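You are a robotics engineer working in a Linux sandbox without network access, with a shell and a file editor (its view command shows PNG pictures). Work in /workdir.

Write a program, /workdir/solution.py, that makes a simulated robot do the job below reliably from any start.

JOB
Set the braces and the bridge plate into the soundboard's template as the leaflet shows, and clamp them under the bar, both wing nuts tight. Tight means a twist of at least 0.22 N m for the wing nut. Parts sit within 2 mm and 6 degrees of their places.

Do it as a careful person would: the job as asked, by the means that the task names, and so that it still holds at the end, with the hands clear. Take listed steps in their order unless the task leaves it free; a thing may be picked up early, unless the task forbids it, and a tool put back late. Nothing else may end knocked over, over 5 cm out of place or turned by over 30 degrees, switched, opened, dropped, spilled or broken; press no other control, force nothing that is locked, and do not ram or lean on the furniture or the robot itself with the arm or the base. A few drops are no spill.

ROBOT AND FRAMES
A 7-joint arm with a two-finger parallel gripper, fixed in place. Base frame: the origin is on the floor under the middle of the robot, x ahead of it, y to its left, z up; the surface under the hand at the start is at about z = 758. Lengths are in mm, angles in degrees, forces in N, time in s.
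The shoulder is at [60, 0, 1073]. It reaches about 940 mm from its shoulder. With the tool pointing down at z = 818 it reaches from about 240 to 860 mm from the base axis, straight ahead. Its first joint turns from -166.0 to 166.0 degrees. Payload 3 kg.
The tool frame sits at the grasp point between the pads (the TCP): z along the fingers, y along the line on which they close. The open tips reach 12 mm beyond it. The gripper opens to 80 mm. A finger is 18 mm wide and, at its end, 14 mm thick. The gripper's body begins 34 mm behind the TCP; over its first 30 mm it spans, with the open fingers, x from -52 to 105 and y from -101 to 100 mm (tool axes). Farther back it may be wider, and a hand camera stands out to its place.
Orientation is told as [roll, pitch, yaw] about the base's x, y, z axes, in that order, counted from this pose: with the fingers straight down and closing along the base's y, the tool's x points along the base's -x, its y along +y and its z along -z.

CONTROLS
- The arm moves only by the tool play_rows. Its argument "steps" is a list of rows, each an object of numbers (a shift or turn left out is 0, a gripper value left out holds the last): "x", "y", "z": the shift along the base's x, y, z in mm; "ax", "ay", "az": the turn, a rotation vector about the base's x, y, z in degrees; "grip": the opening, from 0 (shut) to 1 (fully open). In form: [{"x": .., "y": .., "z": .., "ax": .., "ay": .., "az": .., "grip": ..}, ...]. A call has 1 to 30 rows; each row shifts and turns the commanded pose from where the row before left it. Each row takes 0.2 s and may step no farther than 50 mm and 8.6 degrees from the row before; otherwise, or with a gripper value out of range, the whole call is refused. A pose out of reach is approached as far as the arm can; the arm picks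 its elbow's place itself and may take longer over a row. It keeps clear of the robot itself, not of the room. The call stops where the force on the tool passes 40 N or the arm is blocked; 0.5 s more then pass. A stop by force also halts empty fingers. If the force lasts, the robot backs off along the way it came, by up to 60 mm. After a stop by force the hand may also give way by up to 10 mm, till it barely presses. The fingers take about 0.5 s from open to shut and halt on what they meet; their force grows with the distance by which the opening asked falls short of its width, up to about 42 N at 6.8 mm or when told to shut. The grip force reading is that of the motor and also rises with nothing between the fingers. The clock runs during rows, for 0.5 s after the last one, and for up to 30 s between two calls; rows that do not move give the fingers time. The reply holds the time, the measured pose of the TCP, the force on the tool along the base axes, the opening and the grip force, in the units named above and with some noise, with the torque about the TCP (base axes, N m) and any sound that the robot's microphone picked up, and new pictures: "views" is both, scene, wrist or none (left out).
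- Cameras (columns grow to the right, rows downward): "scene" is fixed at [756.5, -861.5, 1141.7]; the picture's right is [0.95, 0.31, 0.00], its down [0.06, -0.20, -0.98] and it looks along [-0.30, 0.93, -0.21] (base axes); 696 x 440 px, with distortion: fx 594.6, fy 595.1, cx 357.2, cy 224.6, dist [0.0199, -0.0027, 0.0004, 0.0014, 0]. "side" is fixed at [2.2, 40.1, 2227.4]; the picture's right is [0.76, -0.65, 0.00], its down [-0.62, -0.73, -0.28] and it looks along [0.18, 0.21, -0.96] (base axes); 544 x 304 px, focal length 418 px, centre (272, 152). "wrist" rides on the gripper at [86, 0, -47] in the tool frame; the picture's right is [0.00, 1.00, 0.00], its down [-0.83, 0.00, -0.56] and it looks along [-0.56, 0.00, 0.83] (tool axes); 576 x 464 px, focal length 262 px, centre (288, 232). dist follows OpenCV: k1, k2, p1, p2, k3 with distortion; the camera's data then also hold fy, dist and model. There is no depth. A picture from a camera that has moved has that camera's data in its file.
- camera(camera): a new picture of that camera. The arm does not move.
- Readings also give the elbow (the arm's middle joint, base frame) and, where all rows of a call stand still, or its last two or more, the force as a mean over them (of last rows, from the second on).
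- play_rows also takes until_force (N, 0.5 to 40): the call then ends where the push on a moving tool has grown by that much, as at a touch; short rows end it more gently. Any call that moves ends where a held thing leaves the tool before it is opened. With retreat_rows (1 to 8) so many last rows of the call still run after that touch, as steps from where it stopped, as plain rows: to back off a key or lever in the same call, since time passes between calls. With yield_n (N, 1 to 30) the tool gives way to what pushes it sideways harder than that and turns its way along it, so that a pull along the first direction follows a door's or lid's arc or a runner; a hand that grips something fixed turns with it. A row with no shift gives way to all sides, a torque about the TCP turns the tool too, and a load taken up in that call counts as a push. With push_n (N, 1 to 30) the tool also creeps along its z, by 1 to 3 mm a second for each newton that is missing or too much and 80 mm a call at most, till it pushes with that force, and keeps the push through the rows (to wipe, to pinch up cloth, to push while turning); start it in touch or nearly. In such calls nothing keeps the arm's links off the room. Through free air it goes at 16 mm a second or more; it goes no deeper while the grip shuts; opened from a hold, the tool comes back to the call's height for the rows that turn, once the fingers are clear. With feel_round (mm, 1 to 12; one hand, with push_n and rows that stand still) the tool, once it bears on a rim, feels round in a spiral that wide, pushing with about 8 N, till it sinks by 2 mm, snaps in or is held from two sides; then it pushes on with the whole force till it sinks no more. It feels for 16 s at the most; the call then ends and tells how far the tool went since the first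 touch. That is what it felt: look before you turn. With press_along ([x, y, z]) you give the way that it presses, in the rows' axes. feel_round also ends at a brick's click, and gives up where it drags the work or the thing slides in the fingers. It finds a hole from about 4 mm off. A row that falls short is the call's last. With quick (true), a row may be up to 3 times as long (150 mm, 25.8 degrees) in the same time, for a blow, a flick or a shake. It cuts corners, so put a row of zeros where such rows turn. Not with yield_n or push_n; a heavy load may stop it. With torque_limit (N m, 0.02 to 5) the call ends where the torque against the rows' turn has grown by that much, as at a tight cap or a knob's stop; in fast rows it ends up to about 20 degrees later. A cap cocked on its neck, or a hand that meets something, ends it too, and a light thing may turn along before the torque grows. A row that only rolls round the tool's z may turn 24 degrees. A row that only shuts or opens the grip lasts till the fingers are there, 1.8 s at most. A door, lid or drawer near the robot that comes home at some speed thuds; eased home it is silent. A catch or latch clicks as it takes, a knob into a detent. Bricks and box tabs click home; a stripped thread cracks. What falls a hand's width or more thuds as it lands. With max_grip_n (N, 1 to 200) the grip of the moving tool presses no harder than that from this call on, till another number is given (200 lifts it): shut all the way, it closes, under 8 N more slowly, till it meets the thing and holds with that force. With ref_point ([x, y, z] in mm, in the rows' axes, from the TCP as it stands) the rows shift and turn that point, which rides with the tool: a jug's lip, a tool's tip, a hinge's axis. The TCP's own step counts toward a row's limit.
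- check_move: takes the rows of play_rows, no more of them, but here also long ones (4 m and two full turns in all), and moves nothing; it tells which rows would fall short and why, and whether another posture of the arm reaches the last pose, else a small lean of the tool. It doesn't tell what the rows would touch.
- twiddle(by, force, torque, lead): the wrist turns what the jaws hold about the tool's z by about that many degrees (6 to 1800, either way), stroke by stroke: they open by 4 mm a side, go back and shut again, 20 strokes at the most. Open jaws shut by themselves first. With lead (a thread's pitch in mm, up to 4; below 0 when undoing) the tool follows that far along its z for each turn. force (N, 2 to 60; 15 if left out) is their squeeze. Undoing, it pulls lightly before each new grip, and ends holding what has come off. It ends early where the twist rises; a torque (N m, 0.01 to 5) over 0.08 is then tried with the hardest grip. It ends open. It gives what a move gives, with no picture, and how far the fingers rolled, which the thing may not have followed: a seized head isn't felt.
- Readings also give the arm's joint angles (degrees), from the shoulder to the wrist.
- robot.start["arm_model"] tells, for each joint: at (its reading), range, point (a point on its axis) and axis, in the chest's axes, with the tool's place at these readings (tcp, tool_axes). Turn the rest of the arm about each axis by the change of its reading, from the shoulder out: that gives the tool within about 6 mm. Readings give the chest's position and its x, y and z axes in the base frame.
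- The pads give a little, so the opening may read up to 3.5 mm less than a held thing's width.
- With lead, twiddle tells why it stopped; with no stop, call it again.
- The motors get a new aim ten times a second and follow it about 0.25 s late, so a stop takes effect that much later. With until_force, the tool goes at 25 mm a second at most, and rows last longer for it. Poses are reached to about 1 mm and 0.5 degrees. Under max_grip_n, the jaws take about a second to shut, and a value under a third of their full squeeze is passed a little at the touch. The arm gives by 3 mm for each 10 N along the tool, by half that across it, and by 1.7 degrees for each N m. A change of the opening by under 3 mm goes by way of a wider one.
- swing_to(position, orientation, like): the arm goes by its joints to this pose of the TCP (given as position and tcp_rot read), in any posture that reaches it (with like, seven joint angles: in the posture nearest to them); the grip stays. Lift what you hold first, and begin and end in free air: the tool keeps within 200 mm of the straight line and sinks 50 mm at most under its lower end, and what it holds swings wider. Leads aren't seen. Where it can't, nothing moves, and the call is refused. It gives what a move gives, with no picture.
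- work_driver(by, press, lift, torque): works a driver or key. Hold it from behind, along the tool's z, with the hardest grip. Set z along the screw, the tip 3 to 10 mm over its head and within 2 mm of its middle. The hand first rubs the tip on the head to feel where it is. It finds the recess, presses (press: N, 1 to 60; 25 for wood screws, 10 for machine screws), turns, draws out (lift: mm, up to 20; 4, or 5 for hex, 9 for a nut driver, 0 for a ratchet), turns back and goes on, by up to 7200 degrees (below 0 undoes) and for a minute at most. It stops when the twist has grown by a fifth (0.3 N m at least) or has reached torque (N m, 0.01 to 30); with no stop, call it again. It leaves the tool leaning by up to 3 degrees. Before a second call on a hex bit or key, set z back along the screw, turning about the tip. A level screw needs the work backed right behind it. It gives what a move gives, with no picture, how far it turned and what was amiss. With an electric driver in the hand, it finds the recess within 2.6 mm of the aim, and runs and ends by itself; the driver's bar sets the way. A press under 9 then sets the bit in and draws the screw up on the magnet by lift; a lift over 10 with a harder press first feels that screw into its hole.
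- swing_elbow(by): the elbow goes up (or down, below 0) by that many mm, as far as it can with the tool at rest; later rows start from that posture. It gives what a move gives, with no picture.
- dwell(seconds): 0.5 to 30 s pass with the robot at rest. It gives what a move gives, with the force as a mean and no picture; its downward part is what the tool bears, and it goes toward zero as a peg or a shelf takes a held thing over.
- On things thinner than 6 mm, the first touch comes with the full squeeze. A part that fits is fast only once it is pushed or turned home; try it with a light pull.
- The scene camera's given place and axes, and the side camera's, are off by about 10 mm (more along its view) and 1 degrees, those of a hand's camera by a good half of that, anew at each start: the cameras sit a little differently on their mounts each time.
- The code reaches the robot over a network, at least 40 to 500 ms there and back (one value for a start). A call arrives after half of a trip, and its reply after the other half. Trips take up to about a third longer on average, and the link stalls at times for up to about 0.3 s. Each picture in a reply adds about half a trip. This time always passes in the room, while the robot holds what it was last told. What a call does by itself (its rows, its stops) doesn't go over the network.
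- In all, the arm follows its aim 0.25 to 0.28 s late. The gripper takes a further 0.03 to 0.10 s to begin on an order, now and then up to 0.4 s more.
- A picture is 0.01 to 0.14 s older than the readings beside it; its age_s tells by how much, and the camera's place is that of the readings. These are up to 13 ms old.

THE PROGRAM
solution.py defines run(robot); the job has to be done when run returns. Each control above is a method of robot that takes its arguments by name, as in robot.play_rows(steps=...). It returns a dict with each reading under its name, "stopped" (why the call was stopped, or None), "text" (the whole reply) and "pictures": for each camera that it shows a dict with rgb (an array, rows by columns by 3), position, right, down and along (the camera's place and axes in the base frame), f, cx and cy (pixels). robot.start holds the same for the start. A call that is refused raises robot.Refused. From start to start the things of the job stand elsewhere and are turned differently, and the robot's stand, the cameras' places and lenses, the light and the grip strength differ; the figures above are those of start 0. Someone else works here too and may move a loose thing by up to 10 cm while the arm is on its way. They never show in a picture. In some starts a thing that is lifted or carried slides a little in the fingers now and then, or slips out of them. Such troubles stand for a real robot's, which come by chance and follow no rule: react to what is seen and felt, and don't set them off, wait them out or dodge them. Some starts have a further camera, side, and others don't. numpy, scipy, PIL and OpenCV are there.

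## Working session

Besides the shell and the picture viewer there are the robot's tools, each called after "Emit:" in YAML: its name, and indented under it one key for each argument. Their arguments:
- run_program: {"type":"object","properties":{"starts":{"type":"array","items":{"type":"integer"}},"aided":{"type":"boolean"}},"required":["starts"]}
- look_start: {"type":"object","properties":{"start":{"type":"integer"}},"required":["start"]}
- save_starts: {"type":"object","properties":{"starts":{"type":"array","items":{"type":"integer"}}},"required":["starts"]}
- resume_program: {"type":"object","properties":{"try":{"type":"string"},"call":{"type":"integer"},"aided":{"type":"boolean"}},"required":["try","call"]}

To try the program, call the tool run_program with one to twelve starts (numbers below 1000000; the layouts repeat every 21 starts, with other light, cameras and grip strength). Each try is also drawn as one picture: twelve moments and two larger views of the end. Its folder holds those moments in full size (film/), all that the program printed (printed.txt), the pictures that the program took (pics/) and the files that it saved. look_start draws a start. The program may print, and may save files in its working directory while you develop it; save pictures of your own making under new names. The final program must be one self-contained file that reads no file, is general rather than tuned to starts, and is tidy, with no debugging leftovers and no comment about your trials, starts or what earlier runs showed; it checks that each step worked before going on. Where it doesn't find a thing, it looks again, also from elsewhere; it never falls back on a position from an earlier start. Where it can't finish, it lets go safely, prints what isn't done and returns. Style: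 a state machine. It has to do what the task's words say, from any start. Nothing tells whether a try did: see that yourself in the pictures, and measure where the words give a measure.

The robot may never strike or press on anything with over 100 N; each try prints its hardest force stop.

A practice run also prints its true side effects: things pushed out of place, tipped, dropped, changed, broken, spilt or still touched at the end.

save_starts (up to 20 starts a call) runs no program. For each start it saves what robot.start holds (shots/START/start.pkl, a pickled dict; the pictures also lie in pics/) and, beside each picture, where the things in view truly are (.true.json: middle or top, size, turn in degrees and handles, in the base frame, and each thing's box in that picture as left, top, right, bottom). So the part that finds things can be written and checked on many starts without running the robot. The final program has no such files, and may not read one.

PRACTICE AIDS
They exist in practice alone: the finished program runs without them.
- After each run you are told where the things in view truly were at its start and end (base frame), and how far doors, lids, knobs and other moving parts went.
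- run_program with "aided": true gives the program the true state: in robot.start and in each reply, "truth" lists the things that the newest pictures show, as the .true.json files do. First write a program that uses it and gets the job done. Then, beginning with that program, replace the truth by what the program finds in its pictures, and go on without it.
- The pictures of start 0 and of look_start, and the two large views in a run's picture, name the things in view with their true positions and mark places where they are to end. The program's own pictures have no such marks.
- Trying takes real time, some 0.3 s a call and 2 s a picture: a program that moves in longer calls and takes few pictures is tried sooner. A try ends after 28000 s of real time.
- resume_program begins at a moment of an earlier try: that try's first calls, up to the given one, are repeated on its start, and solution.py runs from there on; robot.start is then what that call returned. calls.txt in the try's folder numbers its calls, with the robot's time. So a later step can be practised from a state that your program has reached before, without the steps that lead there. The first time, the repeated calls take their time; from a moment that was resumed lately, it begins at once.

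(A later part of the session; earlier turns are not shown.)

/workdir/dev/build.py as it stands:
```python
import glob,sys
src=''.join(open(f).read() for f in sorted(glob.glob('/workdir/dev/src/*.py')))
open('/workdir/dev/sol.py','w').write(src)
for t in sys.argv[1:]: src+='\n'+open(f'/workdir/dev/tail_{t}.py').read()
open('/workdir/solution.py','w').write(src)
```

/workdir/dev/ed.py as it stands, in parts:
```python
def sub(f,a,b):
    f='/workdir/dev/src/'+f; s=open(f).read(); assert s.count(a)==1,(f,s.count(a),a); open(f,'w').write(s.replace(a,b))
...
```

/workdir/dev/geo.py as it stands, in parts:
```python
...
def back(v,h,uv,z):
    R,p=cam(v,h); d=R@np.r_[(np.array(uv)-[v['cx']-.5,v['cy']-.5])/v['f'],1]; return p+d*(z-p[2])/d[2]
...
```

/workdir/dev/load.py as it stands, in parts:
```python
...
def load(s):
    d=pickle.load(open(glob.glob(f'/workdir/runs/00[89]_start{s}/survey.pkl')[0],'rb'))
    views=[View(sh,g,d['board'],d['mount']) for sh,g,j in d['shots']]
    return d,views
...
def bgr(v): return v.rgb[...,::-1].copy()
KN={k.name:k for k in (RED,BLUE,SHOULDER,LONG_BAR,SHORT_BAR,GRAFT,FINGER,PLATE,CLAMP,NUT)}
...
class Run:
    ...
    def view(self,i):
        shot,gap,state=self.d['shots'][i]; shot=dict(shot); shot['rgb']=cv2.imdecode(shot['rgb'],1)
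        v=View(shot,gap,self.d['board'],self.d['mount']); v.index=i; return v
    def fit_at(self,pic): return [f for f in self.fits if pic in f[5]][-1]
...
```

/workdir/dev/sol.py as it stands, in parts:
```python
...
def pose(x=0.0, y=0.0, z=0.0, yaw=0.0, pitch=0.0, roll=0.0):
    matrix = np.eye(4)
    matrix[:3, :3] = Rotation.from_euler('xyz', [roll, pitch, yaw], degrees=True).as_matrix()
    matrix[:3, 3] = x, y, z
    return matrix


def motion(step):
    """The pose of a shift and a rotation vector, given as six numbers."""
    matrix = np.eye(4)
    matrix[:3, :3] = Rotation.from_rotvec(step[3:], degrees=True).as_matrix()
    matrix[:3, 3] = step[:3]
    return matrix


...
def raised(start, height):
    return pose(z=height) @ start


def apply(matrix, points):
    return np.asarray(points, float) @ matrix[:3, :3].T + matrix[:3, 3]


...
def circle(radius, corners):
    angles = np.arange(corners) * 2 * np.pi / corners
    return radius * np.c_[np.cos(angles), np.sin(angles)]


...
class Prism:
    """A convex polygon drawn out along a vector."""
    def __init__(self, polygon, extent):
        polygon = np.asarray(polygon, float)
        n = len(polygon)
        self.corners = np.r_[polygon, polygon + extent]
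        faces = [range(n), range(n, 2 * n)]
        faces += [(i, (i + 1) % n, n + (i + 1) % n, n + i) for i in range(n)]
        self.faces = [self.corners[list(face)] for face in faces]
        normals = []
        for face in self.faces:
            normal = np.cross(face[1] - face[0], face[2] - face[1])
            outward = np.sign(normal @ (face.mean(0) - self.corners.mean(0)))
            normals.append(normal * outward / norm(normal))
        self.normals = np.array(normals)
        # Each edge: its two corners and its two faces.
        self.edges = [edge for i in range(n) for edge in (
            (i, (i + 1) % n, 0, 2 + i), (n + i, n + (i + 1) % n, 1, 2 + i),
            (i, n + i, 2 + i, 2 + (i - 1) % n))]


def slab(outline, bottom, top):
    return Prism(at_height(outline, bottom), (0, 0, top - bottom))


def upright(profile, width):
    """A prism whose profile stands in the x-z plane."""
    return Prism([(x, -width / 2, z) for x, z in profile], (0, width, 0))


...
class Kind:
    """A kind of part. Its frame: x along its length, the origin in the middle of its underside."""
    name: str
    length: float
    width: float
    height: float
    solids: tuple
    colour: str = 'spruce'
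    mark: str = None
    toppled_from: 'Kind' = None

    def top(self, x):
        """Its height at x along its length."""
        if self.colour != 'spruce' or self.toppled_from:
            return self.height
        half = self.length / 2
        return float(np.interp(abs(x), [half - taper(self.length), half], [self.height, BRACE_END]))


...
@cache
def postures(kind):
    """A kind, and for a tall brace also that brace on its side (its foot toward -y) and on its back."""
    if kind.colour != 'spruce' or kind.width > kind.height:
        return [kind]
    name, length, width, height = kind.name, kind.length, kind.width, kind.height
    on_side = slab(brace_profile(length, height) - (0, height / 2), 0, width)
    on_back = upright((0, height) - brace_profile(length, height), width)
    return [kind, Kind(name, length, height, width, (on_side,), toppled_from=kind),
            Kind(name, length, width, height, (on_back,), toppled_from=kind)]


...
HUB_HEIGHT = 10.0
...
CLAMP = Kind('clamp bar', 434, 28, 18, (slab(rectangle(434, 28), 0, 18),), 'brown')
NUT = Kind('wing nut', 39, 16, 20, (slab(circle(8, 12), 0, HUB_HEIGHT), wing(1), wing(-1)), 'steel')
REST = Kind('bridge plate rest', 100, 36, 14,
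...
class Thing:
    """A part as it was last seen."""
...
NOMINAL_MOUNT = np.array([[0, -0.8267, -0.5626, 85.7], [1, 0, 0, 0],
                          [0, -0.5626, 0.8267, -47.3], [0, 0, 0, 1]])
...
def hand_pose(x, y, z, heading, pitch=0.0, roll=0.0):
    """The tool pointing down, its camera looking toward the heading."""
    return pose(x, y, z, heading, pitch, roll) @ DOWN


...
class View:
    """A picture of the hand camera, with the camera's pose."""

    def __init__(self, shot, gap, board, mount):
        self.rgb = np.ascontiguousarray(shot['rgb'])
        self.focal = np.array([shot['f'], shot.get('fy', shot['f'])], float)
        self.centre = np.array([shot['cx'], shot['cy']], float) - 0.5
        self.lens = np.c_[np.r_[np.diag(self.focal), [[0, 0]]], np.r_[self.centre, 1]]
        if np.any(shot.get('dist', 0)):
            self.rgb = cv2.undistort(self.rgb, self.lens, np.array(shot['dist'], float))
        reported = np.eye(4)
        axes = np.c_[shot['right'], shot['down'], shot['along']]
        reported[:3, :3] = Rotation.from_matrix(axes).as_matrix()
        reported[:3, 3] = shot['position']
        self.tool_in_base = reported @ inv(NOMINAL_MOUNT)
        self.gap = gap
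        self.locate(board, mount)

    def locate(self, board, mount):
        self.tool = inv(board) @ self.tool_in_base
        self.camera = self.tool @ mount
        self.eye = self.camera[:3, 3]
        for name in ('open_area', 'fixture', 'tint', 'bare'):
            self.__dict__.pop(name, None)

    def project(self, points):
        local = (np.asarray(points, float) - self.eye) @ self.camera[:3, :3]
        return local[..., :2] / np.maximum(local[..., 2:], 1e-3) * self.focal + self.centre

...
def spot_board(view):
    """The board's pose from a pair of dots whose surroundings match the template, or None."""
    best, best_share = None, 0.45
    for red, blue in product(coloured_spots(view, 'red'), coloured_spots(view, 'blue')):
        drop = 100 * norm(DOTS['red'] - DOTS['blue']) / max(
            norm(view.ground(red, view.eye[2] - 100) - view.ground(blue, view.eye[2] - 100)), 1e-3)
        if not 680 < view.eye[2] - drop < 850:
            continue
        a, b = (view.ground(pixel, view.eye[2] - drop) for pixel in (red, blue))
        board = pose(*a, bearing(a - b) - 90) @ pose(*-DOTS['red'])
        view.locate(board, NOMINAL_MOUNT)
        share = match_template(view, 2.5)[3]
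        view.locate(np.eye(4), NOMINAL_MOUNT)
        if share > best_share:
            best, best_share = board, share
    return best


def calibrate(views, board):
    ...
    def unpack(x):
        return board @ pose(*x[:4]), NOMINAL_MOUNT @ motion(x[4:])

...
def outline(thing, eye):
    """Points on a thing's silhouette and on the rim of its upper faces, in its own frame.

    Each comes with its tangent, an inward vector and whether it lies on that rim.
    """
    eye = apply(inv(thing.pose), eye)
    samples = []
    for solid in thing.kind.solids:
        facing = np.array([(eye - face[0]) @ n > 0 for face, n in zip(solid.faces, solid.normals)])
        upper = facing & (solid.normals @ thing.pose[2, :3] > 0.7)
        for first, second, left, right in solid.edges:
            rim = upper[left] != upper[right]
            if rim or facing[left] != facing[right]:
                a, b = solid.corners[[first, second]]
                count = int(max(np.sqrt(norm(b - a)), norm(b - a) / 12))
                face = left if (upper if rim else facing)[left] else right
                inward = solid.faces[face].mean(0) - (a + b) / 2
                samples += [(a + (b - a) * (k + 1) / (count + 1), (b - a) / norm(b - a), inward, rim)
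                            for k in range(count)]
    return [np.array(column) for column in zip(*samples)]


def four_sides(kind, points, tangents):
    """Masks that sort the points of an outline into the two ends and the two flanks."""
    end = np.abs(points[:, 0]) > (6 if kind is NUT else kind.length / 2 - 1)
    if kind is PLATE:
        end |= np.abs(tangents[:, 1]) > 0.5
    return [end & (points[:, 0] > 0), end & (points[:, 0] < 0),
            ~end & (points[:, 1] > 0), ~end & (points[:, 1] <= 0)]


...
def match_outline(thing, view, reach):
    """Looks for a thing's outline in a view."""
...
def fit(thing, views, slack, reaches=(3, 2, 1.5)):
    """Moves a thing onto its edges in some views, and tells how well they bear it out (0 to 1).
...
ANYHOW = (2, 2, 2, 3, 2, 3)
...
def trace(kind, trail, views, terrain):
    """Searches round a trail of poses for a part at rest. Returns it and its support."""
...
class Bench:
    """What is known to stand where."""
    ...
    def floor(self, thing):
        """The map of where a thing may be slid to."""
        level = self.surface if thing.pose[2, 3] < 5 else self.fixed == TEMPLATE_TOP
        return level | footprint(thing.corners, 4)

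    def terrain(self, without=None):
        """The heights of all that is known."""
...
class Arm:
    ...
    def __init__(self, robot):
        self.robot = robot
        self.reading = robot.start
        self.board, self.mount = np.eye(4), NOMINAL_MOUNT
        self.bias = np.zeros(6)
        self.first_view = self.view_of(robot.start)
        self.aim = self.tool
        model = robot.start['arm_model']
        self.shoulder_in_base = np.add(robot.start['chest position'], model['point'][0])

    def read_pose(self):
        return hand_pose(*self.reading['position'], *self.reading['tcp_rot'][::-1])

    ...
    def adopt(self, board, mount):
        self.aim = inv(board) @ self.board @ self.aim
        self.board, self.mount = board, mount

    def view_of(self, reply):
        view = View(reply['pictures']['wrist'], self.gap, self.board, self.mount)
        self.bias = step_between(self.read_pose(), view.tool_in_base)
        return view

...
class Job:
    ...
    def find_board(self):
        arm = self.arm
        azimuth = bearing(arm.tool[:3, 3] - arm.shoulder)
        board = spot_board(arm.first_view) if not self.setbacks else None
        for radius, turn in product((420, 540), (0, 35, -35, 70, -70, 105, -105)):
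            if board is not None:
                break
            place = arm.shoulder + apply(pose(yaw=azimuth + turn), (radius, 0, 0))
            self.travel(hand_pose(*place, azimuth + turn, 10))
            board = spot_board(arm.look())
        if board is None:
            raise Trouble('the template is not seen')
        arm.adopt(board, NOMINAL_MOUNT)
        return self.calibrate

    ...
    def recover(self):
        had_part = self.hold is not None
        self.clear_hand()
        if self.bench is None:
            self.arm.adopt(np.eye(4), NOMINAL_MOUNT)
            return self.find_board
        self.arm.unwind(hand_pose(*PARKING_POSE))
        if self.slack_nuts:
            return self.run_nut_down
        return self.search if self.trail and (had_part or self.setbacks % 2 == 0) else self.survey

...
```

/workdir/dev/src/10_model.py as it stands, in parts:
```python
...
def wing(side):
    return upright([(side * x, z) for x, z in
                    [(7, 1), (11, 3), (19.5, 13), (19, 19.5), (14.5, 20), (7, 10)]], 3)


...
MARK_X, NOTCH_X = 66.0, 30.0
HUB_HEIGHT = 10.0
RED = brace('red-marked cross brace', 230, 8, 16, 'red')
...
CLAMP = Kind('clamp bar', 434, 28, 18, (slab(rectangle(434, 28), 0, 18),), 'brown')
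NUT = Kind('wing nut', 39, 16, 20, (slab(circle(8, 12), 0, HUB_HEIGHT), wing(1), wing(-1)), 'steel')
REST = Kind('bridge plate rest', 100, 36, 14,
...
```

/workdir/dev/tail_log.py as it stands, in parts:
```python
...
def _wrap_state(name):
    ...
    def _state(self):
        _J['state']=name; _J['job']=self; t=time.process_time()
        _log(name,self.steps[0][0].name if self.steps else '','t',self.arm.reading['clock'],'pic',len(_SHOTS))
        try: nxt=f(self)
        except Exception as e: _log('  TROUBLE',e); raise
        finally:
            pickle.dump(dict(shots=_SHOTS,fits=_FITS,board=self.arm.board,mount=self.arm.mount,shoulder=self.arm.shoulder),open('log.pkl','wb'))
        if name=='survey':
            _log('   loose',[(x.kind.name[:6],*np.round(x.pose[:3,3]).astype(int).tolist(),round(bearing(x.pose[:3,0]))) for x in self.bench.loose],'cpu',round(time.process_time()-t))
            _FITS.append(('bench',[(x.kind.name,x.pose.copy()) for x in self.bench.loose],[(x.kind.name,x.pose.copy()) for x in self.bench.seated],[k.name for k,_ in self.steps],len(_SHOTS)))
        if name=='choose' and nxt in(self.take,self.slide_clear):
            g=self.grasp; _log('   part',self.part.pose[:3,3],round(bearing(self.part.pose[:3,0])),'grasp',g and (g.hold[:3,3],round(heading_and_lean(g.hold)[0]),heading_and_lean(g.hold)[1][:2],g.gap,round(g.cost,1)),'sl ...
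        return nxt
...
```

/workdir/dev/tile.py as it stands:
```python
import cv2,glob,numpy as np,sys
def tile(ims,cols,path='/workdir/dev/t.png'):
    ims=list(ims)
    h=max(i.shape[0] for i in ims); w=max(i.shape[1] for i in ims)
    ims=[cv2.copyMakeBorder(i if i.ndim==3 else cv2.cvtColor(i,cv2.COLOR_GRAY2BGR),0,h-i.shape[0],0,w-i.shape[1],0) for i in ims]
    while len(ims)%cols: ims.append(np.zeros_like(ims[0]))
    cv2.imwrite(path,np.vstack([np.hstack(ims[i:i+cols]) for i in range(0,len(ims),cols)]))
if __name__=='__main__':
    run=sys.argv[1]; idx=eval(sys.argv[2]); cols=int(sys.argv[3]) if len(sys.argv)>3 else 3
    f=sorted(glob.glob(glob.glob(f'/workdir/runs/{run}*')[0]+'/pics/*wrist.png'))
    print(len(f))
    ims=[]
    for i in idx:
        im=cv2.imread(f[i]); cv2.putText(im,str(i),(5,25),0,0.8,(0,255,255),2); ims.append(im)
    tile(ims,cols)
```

View /workdir/dev/t.png

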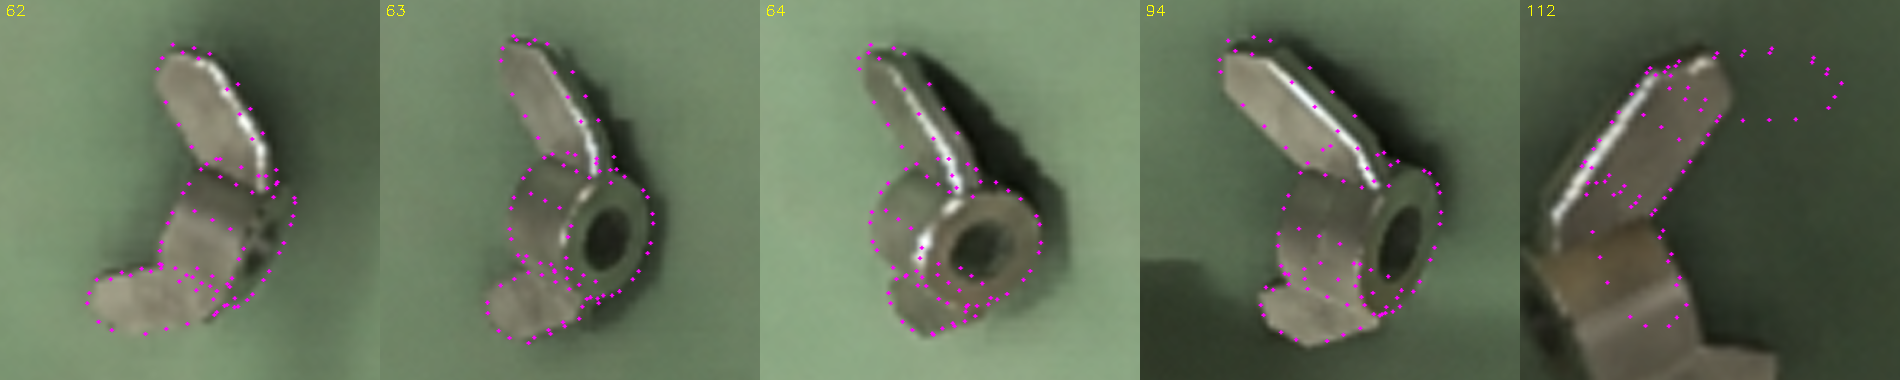

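```bash
cd /workdir && cp -r dev/src dev/src_ctx8 && cat dev/ed.py && python3 - <<'EOF'
import sys; sys.path.insert(0,'dev')
from ed import *
sub('20_view.py','''    """A picture of the hand camera, with the camera's pose."""

    def __init__(self, shot, gap, board, mount):''','''    """A picture of the hand camera, with the camera's pose.

    The robot works that pose out from a stated mount, which differs from the true one.
    """

    def __init__(self, shot, gap, stated_mount, board, mount):''')
sub('20_view.py','''        self.tool_in_base = reported @ inv(NOMINAL_MOUNT)
        self.gap = gap
''','''        self.tool_in_base = reported @ inv(stated_mount)
        self.gap, self.stated_mount = gap, stated_mount
''')
sub('20_view.py','view.locate(board, NOMINAL_MOUNT)','view.locate(board, view.stated_mount)')
sub('20_view.py','view.locate(np.eye(4), NOMINAL_MOUNT)','view.locate(np.eye(4), view.stated_mount)')
sub('20_view.py','board @ pose(*x[:4]), NOMINAL_MOUNT @ motion(x[4:])','board @ pose(*x[:4]), views[0].stated_mount @ motion(x[4:])')
sub('50_arm.py','''        self.board, self.mount = np.eye(4), NOMINAL_MOUNT
''','''        # The stated mount may lie ahead of the nominal one, along the camera's view.
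        nominal = self.read_pose() @ NOMINAL_MOUNT
        ahead = (robot.start['pictures']['wrist']['position'][2] - nominal[2, 3]) / nominal[2, 2]
        self.stated_mount = NOMINAL_MOUNT @ pose(z=ahead)
        self.board, self.mount = np.eye(4), self.stated_mount
''')
sub('50_arm.py',"self.gap, self.board, self.mount)","self.gap, self.stated_mount, self.board, self.mount)")
sub('60_job.py','arm.adopt(board, NOMINAL_MOUNT)','arm.adopt(board, arm.stated_mount)')
sub('60_job.py','self.arm.adopt(np.eye(4), NOMINAL_MOUNT)','self.arm.adopt(np.eye(4), self.arm.stated_mount)')
EOF
sed -i "s/View(shot,gap,self.d\['board'\]/View(shot,gap,self.d.get('stated',NOMINAL_MOUNT),self.d['board']/; s/View(sh,g,d\['board'\]/View(sh,g,NOMINAL_MOUNT,d['board']/" dev/load.py
sed -i "s/mount=self.arm.mount,/mount=self.arm.mount,stated=self.arm.stated_mount,/" dev/tail_log.py
grep -n "View(" dev/*.py | grep -v sol.py; python3 - <<'EOF'
import pickle,glob,numpy as np,sys
sys.path.insert(0,'/workdir/dev')
from sol import *
st=pickle.load(open('/workdir/shots/33/start.pkl','rb')); print(st['arm_model'])
d=[]
for f in glob.glob('/workdir/shots/*/start.pkl'):
    st=pickle.load(open(f,'rb')); n=hand_pose(*st['position'],*st['tcp_rot'][::-1])@NOMINAL_MOUNT
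    d.append((st['pictures']['wrist']['position'][2]-n[2,3])/n[2,2])
print(np.round(np.sort(d),2))
EOF
grep -h "take/hover" runs/0[234]*/log.txt | awk '{k=$3; s=$(NF-2); print k,s}' | sort -k1,1 -k2,2n | awk '{a[$1]=a[$1]" "$2} END{for(k in a) print k, substr(a[k],1,150)}'
```

```text
def sub(f,a,b):
    f='/workdir/dev/src/'+f; s=open(f).read(); assert s.count(a)==1,(f,s.count(a),a); open(f,'w').write(s.replace(a,b))
def between(f,a,z,b):
    """replace from the start of a up to (not including) z"""
    f='/workdir/dev/src/'+f; s=open(f).read(); i=s.index(a); j=s.index(z,i+1) if z else len(s); open(f,'w').write(s[:i]+b+s[j:])
dev/h.py:6:    sh=d['pictures']['wrist']; v=View(sh,80,np.eye(4),NOMINAL_MOUNT); b=spot_board(v)
dev/load.py:8:    views=[View(sh,g,NOMINAL_MOUNT,d['board'],d['mount']) for sh,g,j in d['shots']]
dev/load.py:47:        v=View(shot,gap,self.d.get('stated',NOMINAL_MOUNT),self.d['board'],self.d['mount']); v.index=i; return v
{'at': [12.86, -31.67, 0.65, 150.33, 0.39, 61.34, 13.23], 'range': [[-164.0, 164.0], [-99.0, 99.0], [-164.0, 164.0], [6.0, 174.0], [-164.0, 164.0], [-33.0, 179.0], [-209.0, 119.0]], 'point': [[60.0, 0.0, 0.0], [60.0, 0.0, 0.0], [-101.7, -36.9, 268.9], [-33.5, -20.4, 312.3], [332.9, 66.4, 200.5], [332.9, 66.4, 200.5], [418.6, 86.5, 93.5]], 'axis': [[0.0, 0.0, 1.0], [-0.2226, 0.9749, 0.0], [-0.5118, -0.1169, 0.8511], [-0.2321, 0.9727, -0.006], [0.8542, 0.2009, -0.4796], [-0.2289, 0.9734, 0.0], [0.0, 0.0, -1.0]], 'slides': [False, False, False, False, False, False, False], 'tcp': [418.6, 86.5, -6.5], 'tool_axes': [[-1.0, 0.0, 0.0], [0.0, 1.0, 0.0], [0.0, 0.0, -1.0]]}
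[-0.24 -0.24 -0.24 -0.24 -0.24 -0.24 -0.24 -0.12 -0.12 -0.12 -0.12 -0.12
 -0.12 -0.12 -0.12 -0.12 -0.12 -0.12 -0.12 -0.12 -0.12 -0.12 -0.   -0.
 -0.   -0.   -0.   -0.   -0.   -0.   -0.   -0.   -0.   -0.   -0.   -0.
 -0.   -0.   -0.   -0.   -0.   -0.   -0.   -0.    0.12  0.12  0.12  0.12
  0.12  0.12  0.12  0.12  0.12  0.12  0.12  0.12  0.12  0.12  0.12  0.12
  0.12  0.12  0.12  0.12  0.12  0.12  0.12  0.12  0.12  0.12  0.12  0.12
  0.12  0.12  0.12  0.12  0.12  0.12  0.12  0.12  0.12  0.12  0.12  0.24
  0.24  0.24  0.24  0.24  0.24  0.24  0.24  0.24  0.24  0.24  0.24  0.24
  0.24  0.24  0.24  0.24  0.24  0.36  0.36  0.36  0.36  0.36  0.36  0.36
  0.36  0.36  0.36  0.48  0.48  0.48  0.48  0.48  0.6   0.6   0.6   3.27
  8.83  9.92]
finger  0.0 0.0 0.0 0.38 0.54 0.57 0.7 0.72 0.74 0.74 0.74 0.74 0.74 0.74 0.74 0.74 0.74 0.74 0.74 0.74 0.74 0.74 0.74 0.76 0.78 0.78 0.78 0.78 0.78 0.78 0.7
flat  0.87 0.87 0.87 0.87 0.87 0.87 0.87 0.87 0.87 0.87 0.87 0.87 0.87 0.87 0.89 0.9 0.9 0.9 0.9 0.9 0.9 0.9 0.9 0.9
blue-marked  0.23 0.27 0.37 0.5 0.52 0.55 0.56 0.57 0.58 0.58 0.58 0.59 0.59 0.6 0.6 0.6 0.6 0.6 0.6 0.61 0.61 0.62 0.62 0.62 0.62 0.62 0.62 0.62 0.63 0.63 0.63 0
wing  0.01 0.03 0.05 0.08 0.14 0.19 0.21 0.3 0.32 0.33 0.33 0.36 0.4 0.43 0.44 0.44 0.47 0.5 0.51 0.52 0.55 0.55 0.55 0.56 0.59 0.59 0.61 0.65 0.66 0.66 0.
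short  0.36 0.63 0.63 0.63 0.63 0.63 0.63 0.63 0.69 0.75 0.76 0.76 0.76 0.76 0.76 0.76 0.76 0.76 0.8 0.8 0.8 0.8 0.81 0.81 0.81 0.81 0.81 0.81 0.85 0.85 0.8
long  0.2 0.26 0.26 0.26 0.26 0.28 0.31 0.36 0.47 0.52 0.56 0.57 0.58 0.62 0.62 0.62 0.63 0.63 0.63 0.63 0.63 0.63 0.63 0.7 0.76 0.76 0.8 0.81 0.81 0.81 0.
wide  0.0 0.52 0.52 0.52 0.58 0.58 0.62 0.63 0.64 0.65 0.65 0.7 0.7 0.7 0.7 0.7 0.75 0.8 0.8 0.8 0.8 0.81 0.83 0.83 0.84 0.85 0.86 0.86 0.87 0.87 0.87 0.87
bridge  0.47 0.47 0.69 0.7 0.79 0.79 0.79 0.79 0.79 0.79 0.79 0.79 0.83 0.83 0.87 0.87 0.87 0.87 0.87 0.87 0.87 0.87 0.87 0.87 0.87 0.87 0.87 0.87 0.87 0.87 
clamp  0.16 0.18 0.18 0.2 0.35 0.42 0.43 0.44 0.48 0.48 0.49 0.49 0.49 0.49 0.5 0.61 0.65 0.66 0.66
red-marked  0.27 0.43 0.47 0.51 0.53 0.54 0.56 0.56 0.59 0.6 0.6 0.6 0.61 0.61 0.61 0.61 0.62 0.63 0.63 0.63 0.63 0.63 0.63 0.64 0.64 0.64 0.64 0.64 0.64 0.64 0.
```

```bash
cd /workdir && python3 - <<'EOF'
import sys; sys.path.insert(0,'dev')
from ed import *
sub('10_model.py','''                          for i in range(n)]''' if False else '''            (i, n + i, 2 + i, 2 + (i - 1) % n))]
''','''            (i, n + i, 2 + i, 2 + (i - 1) % n))]

    def moved(self, matrix):
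        polygon, far_end = np.split(apply(matrix, self.corners), 2)
        return Prism(polygon, far_end[0] - polygon[0])
''')
sub('10_model.py','''    toppled_from: 'Kind' = None
''','''    toppled_from: 'Kind' = None
    tilt: float = 0.0       # of a toppled nut's axis, from the vertical toward x
''')
sub('10_model.py','''@cache
def postures(kind):
    """A kind, and for a tall brace also that brace on its side (its foot toward -y) and on its back."""
''','''def set_down(solids, turn):
    """A turn, raised so that the solids turned by it touch the floor."""
    return raised(turn, -min(apply(turn, solid.corners)[:, 2].min() for solid in solids))


def toppled_nut(tilt, roll):
    turn = set_down(NUT.solids, pose(roll=roll) @ pose(pitch=tilt) @ pose(z=-HUB_HEIGHT, yaw=90))
    solids = tuple(solid.moved(turn) for solid in NUT.solids)
    size = np.ptp(np.concatenate([solid.corners for solid in solids]), axis=0)
    return Kind(NUT.name, *np.round(size).astype(int).tolist(), solids, NUT.colour, None, NUT, tilt)


@cache
def postures(kind):
    """A kind of part, upright and as it may lie after a fall.

    A tall brace lies on its side (its foot toward -y) or on its back, a nut on both wings or on one.
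    """
    if kind is NUT:
        return [kind, toppled_nut(123, 0), toppled_nut(90, 20), toppled_nut(90, -20)]
''')
sub('30_fit.py','''        upper = facing & (solid.normals @ thing.pose[2, :3] > 0.7)
''','''        upper = facing & (solid.normals @ thing.pose[2, :3] > 0.7) & (not thing.kind.tilt)
''')
sub('30_fit.py',"(6 if kind is NUT else","(6 if kind.colour == 'steel' else")
EOF
python3 dev/build.py log; cd dev; cat > q.py <<'EOF'
from load import *
import time
np.set_printoptions(precision=1,suppress=True,linewidth=200)
for k in postures(NUT): print(k.length,k.width,k.height,np.concatenate([s.corners for s in k.solids]).min(0),np.concatenate([s.corners for s in k.solids]).max(0))
import sol
fit0=sol.fit; got=[]
def f(*a,**k): r=fit0(*a,**k); got.append(r); return r
sol.fit=f
ims=[]
def zoom(v,t,s,size=250):
    px=v.project(np.concatenate(t.corners)); c=(px.min(0)+px.max(0))/2; Z=size/(np.ptp(px,axis=0).max()+24)
    M=np.array([[Z,0,size/2-Z*c[0]],[0,Z,size/2-Z*c[1]]])
    im=cv2.warpAffine(bgr(v),M,(size,size),flags=cv2.INTER_CUBIC)
    for p in v.project(apply(t.pose,match_outline(t,v,1.5).points)): cv2.circle(im,tuple(np.round((M@[*p,1])*16).astype(int).tolist()),20,(255,0,255),-1,cv2.LINE_AA,4)
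    cv2.putText(im,f'{v.index} {postures(NUT).index(t.kind)} {s:.2f}',(5,15),0,0.5,(0,255,255)); return im
for run in sys.argv[1:]:
    R=Run(run); B=None
    for fi in R.fits:
        if fi[0]=='trace' and fi[1].startswith('wing') and R.d['shots'][fi[5][0]][2]=='search' and len(ims)<42:
            vs=[R.view(i) for i in fi[5]]
            if B is None: B=Bench([R.view(i) for i in range(1,13)])
            B.loose=[Thing(KN[n],p) for n,p in fi[7]]
            got.clear(); t0=time.time(); t,s=trace(NUT,fi[6],vs,B.terrain())
            print(run,fi[5],postures(NUT).index(t.kind),round(s,2),t.pose[:3,3],'per posture',[round(max(r[1] for r in got if r[0].kind is k),2) for k in postures(NUT)],round(time.time()-t0),'s',flush=True)
            ims+=[zoom(v,t,s) for v in vs]
tile(ims,6)
EOF
python3 q.py 040_start47 040_start38
```

```text
39 16 20 [-19.5  -8.    0. ] [19.5  8.  20. ]
22 39 19 [-12.7 -19.5   0. ] [ 9.2 19.5 18.9]
20 38 16 [-10.  -18.8   0. ] [10.  18.8 16.2]
20 38 16 [-10.  -18.8   0. ] [10.  18.8 16.2]
040_start47 [54, 55, 56] 0 0.72 [-267.1  -30.    -1. ] per posture [0.72, 0.07, 0.07, 0.1] 5 s
040_start47 [58, 59, 60] 0 0.72 [-235.4 -140.3   -0.9] per posture [0.72, 0.13, 0.1, 0.08] 6 s
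040_start47 [63, 64, 65] 0 0.58 [-247.9 -134.8   -0.5] per posture [0.58, 0.06, 0.07, 0.07] 5 s
040_start38 [62, 63, 64] 1 0.65 [ 281.  -159.7   -0.7] per posture [0.15, 0.65, 0.4, 0.2] 5 s
040_start38 [77, 78, 79] 2 0.48 [-274.4 -113.9   -0.8] per posture [0.1, 0.09, 0.48, 0.1] 6 s
040_start38 [91, 92, 93] 0 0.34 [585.8 -30.6   1.1] per posture [0.34, 0.05, 0.06, 0.06] 5 s
040_start38 [95, 96, 97] 3 0.08 [-192.3   -6.6   52.4] per posture [0.07, 0.06, 0.06, 0.08] 5 s
040_start38 [109, 110, 111] 0 0.42 [585.2 -29.8   0.7] per posture [0.42, 0.08, 0.11, 0.07] 6 s
040_start38 [113, 114, 115] 1 0.34 [-349.3  -39.4   -0.2] per posture [0.12, 0.34, 0.08, 0.17] 5 s
040_start38 [127, 128, 129] 0 0.34 [585.1 -29.7   1. ] per posture [0.34, 0.09, 0.07, 0.09] 5 s
040_start38 [142, 143, 144] 1 0.34 [-348.9  -39.    -0.1] per posture [0.1, 0.34, 0.12, 0.19] 5 s
040_start38 [157, 158, 159] 3 0.32 [ 24.6 237.   82.7] per posture [0.3, 0.23, 0.26, 0.32] 5 s
040_start38 [183, 184, 185] 0 0.3 [585.5 -29.8   0.9] per posture [0.3, 0.07, 0.08, 0.08] 5 s
040_start38 [186, 187, 188] 0 0.31 [585.7 -29.6   0.7] per posture [0.31, 0.08, 0.09, 0.09] 5 s
```

View /workdir/dev/t.png

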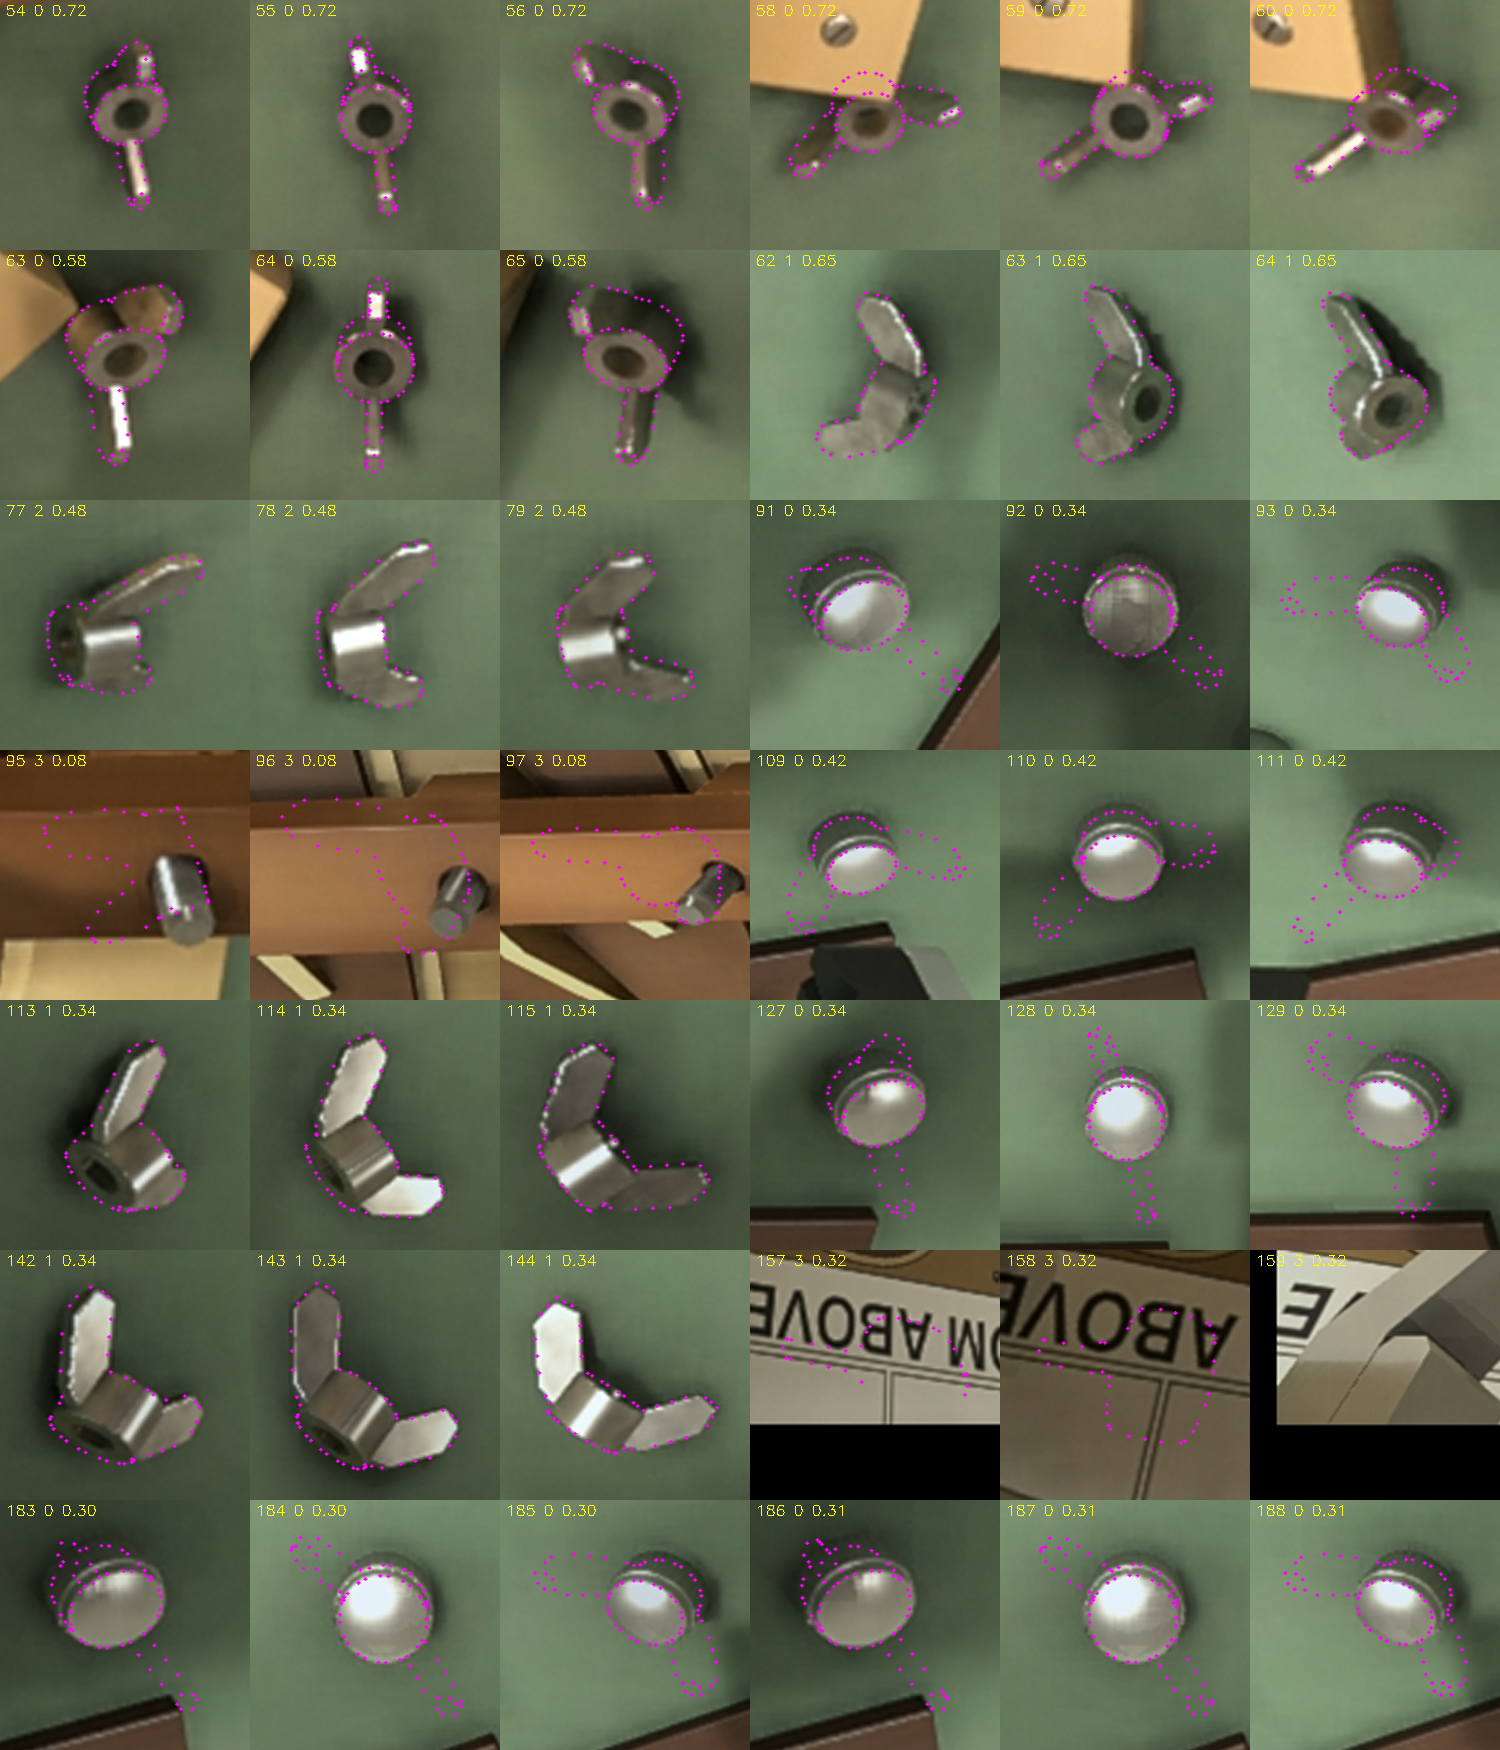

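```bash
cd /workdir/dev && cat > r.py <<'EOF'
from load import *
import sol
np.set_printoptions(precision=2,suppress=True,linewidth=200)
R=Run('040_start38'); R2=Run('040_start47')
def kind(g,tilt):
    prof=g[:12].reshape(6,2)
    w=lambda s: upright([(s*x,z) for x,z in prof],g[12])
    return Kind('wing nut',39,16,20,(slab(circle(g[13],16),0,g[14]),w(1),w(-1)),'steel',None,None,tilt)
g0=np.r_[np.ravel([(7, 1), (11, 3), (19.5, 13), (19, 19.5), (14.5, 20), (7, 10)]),3,8,10]
cases=[]
for run,pics,p,tr in [(R,(62,63,64,94),(281,-159.7),(123,0)),(R,(77,78,79),(-274.4,-113.9),(90,20)),(R,(113,114,115,142,143,144),(-349,-39),(123,0)),(R2,(54,55,56),(-267.1,-30),(0,0)),(R2,(63,64,65),(-247.9,-134.8),(0,0))]:
    vs=[run.view(i) for i in pics]
    turn=set_down(NUT.solids, pose(roll=tr[1]) @ pose(pitch=tr[0]) @ pose(z=-HUB_HEIGHT, yaw=90))
    t,s=max((fit(Thing(kind(g0,tr[0]),pose(*p,0,y)@turn),vs,(2,2,2,3,3,3),(5,3,2,1.5)) for y in range(0,360,10)),key=lambda r:r[1])
    cases.append([vs,t.pose,tr[0]]); print(s)
g=g0.copy()
def edges(g,tilt):
    return kind(g,tilt)
for it in range(4):
    data=[]
    for vs,P,tilt in cases:
        k=kind(g,tilt); C=np.concatenate([s.corners for s in k.solids]); off=np.cumsum([0]+[len(s.corners) for s in k.solids])
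        E=np.array([(o+a,o+b) for s,o in zip(k.solids,off) for a,b,_,_ in s.edges])
        for v in vs:
            m=match_outline(Thing(k,P),v,2.5 if it<2 else 1.5); ok=m.strength>4
            pts=m.points[ok]; A,B=C[E[:,0]],C[E[:,1]]
            tt=np.clip(np.einsum('pej,ej->pe',pts[:,None]-A,B-A)/np.sum((B-A)**2,1),0,1)
            dist=norm(A+tt[...,None]*(B-A)-pts[:,None],axis=2); e=dist.argmin(1)
            data.append((len(data) and 0,v,E[e],tt[np.arange(len(e)),e],m.pixels[ok],m.normals[ok],[c[0] is vs for c in cases].index(True)))
    def res(x):
        k=kind(g+x[:15],0); C=np.concatenate([s.corners for s in k.solids]); out=[(g+x[:15]-g0)*0.5]
        for _,v,e,t,px,n,c in data:
            P=cases[c][1]@motion(x[15+6*c:21+6*c]); pts=C[e[:,0]]+t[:,None]*(C[e[:,1]]-C[e[:,0]])
            out.append(np.sum((v.project(apply(P,pts))-px)*n,1))
        return np.concatenate(out)
    r=least_squares(res,np.zeros(15+6*len(cases)),loss='cauchy',f_scale=0.5); x=r.x
    g=g+x[:15]
    for c in range(len(cases)): cases[c][1]=cases[c][1]@motion(x[15+6*c:21+6*c])
    print(g,np.mean(np.abs(r.fun)<0.9),[round(fit(Thing(kind(g,t),P),vs,ANYHOW)[1],2) for vs,P,t in cases],[round(np.concatenate(Thing(kind(g,t),P).corners)[:,2].min(),1) for vs,P,t in cases],flush=True)
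EOF
python3 r.py
```

```text
0.6279484152125896
0.456768672889442
0.36746840719126406
0.7740372030687209
0.6231713021186062
[ 7.12  0.78 11.89  3.33 18.94 12.53 18.63 18.55 14.22 19.14  7.16 10.01  2.88  8.01  9.41] 0.8463648834019204 [0.74, 0.54, 0.5, 0.79, 0.6] [np.float64(-0.3), np.float64(-0.4), np.float64(0.3), np.float64(-0.3), np.float64(0.2)]
[ 7.27  0.74 11.79  3.18 18.76 12.21 18.54 18.45 14.08 18.93  7.22  9.88  2.81  8.05  9.32] 0.83399209486166 [0.75, 0.54, 0.49, 0.76, 0.6] [np.float64(-0.4), np.float64(-0.4), np.float64(0.2), np.float64(-0.2), np.float64(0.4)]
[ 7.4   0.98 11.68  3.02 18.84 12.3  18.52 18.47 13.99 18.9   7.24  9.83  2.84  8.07  9.36] 0.8929068150208623 [0.74, 0.53, 0.49, 0.76, 0.61] [np.float64(-0.4), np.float64(-0.4), np.float64(0.1), np.float64(-0.1), np.float64(0.3)]
[ 7.13  0.72 11.76  3.08 18.86 12.31 18.51 18.48 14.01 18.87  7.21  9.85  2.84  8.07  9.36] 0.8909090909090909 [0.74, 0.52, 0.49, 0.76, 0.61] [np.float64(-0.4), np.float64(-0.5), np.float64(0.1), np.float64(-0.1), np.float64(0.3)]
```

```bash
cd /workdir && python3 - <<'EOF'
import sys; sys.path.insert(0,'dev')
from ed import *
sub('10_model.py','[(7, 1), (11, 3), (19.5, 13), (19, 19.5), (14.5, 20), (7, 10)]], 3)','[(7, 0.8), (11.8, 3.1), (18.9, 12.3), (18.5, 18.5), (14, 18.9), (7, 9.6)]], 2.8)')
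sub('10_model.py','HUB_HEIGHT = 10.0','HUB_HEIGHT = 9.5')
sub('10_model.py',"Kind('wing nut', 39, 16, 20,","Kind('wing nut', 38, 16, 19,")
EOF
python3 dev/build.py log; cd dev; sed -i "s/round(time.time()-t0),'s'/'fill',round(filling(t,vs),2),round(time.time()-t0),'s'/; s/R.d\['shots'\]\[fi\[5\]\[0\]\]\[2\]=='search' and len(ims)<42/(R.d['shots'][fi[5][0]][2]=='search' or run=='040_start38' and fi[5][0]<92)/" q.py; python3 q.py 040_start47 040_start38 028_start7 023_start4
```

```text
38 16 19 [-18.9  -8.    0. ] [18.9  8.  18.9]
21 38 19 [-12.3 -18.9   0. ] [ 8.6 18.9 18.6]
19 36 16 [ -9.5 -18.2   0. ] [ 9.4 18.2 15.8]
19 36 16 [ -9.5 -18.2   0. ] [ 9.4 18.2 15.8]
040_start47 [54, 55, 56] 0 0.76 [-267.   -30.    -0.3] per posture [0.76, 0.06, 0.11, 0.09] fill 0.72 5 s
040_start47 [58, 59, 60] 0 0.66 [-235.3 -140.1   -0.2] per posture [0.66, 0.13, 0.08, 0.11] fill 0.64 5 s
040_start47 [63, 64, 65] 0 0.58 [-247.6 -135.     0.3] per posture [0.58, 0.08, 0.06, 0.07] fill 0.97 6 s
040_start38 [62, 63, 64] 1 0.81 [ 281.  -159.5   -0.5] per posture [0.14, 0.81, 0.59, 0.21] fill 0.94 5 s
040_start38 [77, 78, 79] 2 0.59 [-274.1 -113.9   -0. ] per posture [0.14, 0.07, 0.59, 0.1] fill 1.0 6 s
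040_start38 [86, 87, 84] 1 0.77 [-272.  -117.4    2.2] per posture [0.2, 0.77, 0.71, 0.71] fill 1.0 7 s
040_start38 [81, 82, 80] 0 0.4 [584.6 -80.7   1.7] per posture [0.4, 0.15, 0.14, 0.15] fill 0.1 9 s
040_start38 [86, 87, 84] 1 0.76 [-271.9 -117.3    2.2] per posture [0.19, 0.76, 0.71, 0.75] fill 1.0 6 s
040_start38 [82, 81, 80] 0 0.45 [584.2 -80.4   1.8] per posture [0.45, 0.16, 0.17, 0.3] fill 0.06 7 s
040_start38 [82, 81, 80] 0 0.47 [583.7 -29.9   1.7] per posture [0.47, 0.17, 0.17, 0.35] fill 0.12 6 s
040_start38 [82, 81, 83] 3 0.29 [619.   27.5   3.7] per posture [0.24, 0.19, 0.26, 0.29] fill 1.0 6 s
040_start38 [87, 86, 88] 2 0.67 [-274.  -114.4   -0.2] per posture [0.22, 0.16, 0.67, 0.13] fill 1.0 5 s
040_start38 [87, 88, 86] 0 0.27 [-209.9    3.2   66.1] per posture [0.27, 0.15, 0.17, 0.22] fill 1.0 6 s
040_start38 [87, 88, 89] 1 0.15 [-101.5  -26.4   31.5] per posture [0.13, 0.15, 0.12, 0.1] fill 1.0 6 s
040_start38 [88, 87, 86] 3 0.17 [-17.   55.4  30.1] per posture [0.13, 0.1, 0.17, 0.17] fill 1.0 5 s
040_start38 [89, 88, 87] 3 0.19 [ 150.7 -127.1   19.7] per posture [0.17, 0.11, 0.11, 0.19] fill 1.0 5 s
040_start38 [88, 89, 83] 3 0.17 [59.4 25.2 38.8] per posture [0.15, 0.08, 0.13, 0.17] fill 1.0 6 s
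040_start38 [89, 83, 88] 0 0.23 [ 269.2 -160.4    8.5] per posture [0.23, 0.09, 0.19, 0.11] fill 0.17 8 s
040_start38 [83, 89, 88] 0 0.19 [207.7   3.9  75.6] per posture [0.19, 0.15, 0.16, 0.13] fill 1.0 6 s
040_start38 [91, 92, 93] 0 0.34 [585.7 -30.6   1.7] per posture [0.34, 0.09, 0.07, 0.08] fill 0.06 8 s
040_start38 [95, 96, 97] 0 0.09 [-337.5  -24.4    0.5] per posture [0.09, 0.08, 0.08, 0.07] fill 0.03 11 s
040_start38 [109, 110, 111] 0 0.49 [585.3 -29.6   1.1] per posture [0.49, 0.07, 0.1, 0.11] fill 0.1 8 s
040_start38 [113, 114, 115] 1 0.47 [-348.9  -39.7    0. ] per posture [0.14, 0.47, 0.1, 0.22] fill 1.0 7 s
040_start38 [127, 128, 129] 0 0.36 [585.  -29.7   1.4] per posture [0.36, 0.1, 0.04, 0.05] fill 0.08 7 s
040_start38 [142, 143, 144] 1 0.5 [-348.6  -39.3    0.2] per posture [0.11, 0.5, 0.21, 0.25] fill 1.0 6 s
040_start38 [157, 158, 159] 3 0.42 [ 27.  240.5  81.3] per posture [0.3, 0.22, 0.22, 0.42] fill 1.0 6 s
040_start38 [183, 184, 185] 0 0.29 [585.3 -29.8   1.4] per posture [0.29, 0.08, 0.08, 0.12] fill 0.04 7 s
040_start38 [186, 187, 188] 0 0.32 [585.8 -29.7   1.2] per posture [0.32, 0.07, 0.08, 0.07] fill 0.07 6 s
040_start38 [211, 212, 213] 0 0.31 [585.3 -29.9   1.3] per posture [0.31, 0.08, 0.11, 0.12] fill 0.12 7 s
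040_start38 [225, 226, 227] 0 0.41 [585.2 -29.7   1. ] per posture [0.41, 0.13, 0.15, 0.08] fill 0.14 7 s
028_start7 [69, 70, 71] 0 0.77 [ -23.5 -176.1   -0.3] per posture [0.77, 0.08, 0.1, 0.07] fill 0.85 6 s
023_start4 [70, 71, 72] 0 0.82 [-265.9 -179.7   -0. ] per posture [0.82, 0.09, 0.13, 0.08] fill 0.91 6 s
```

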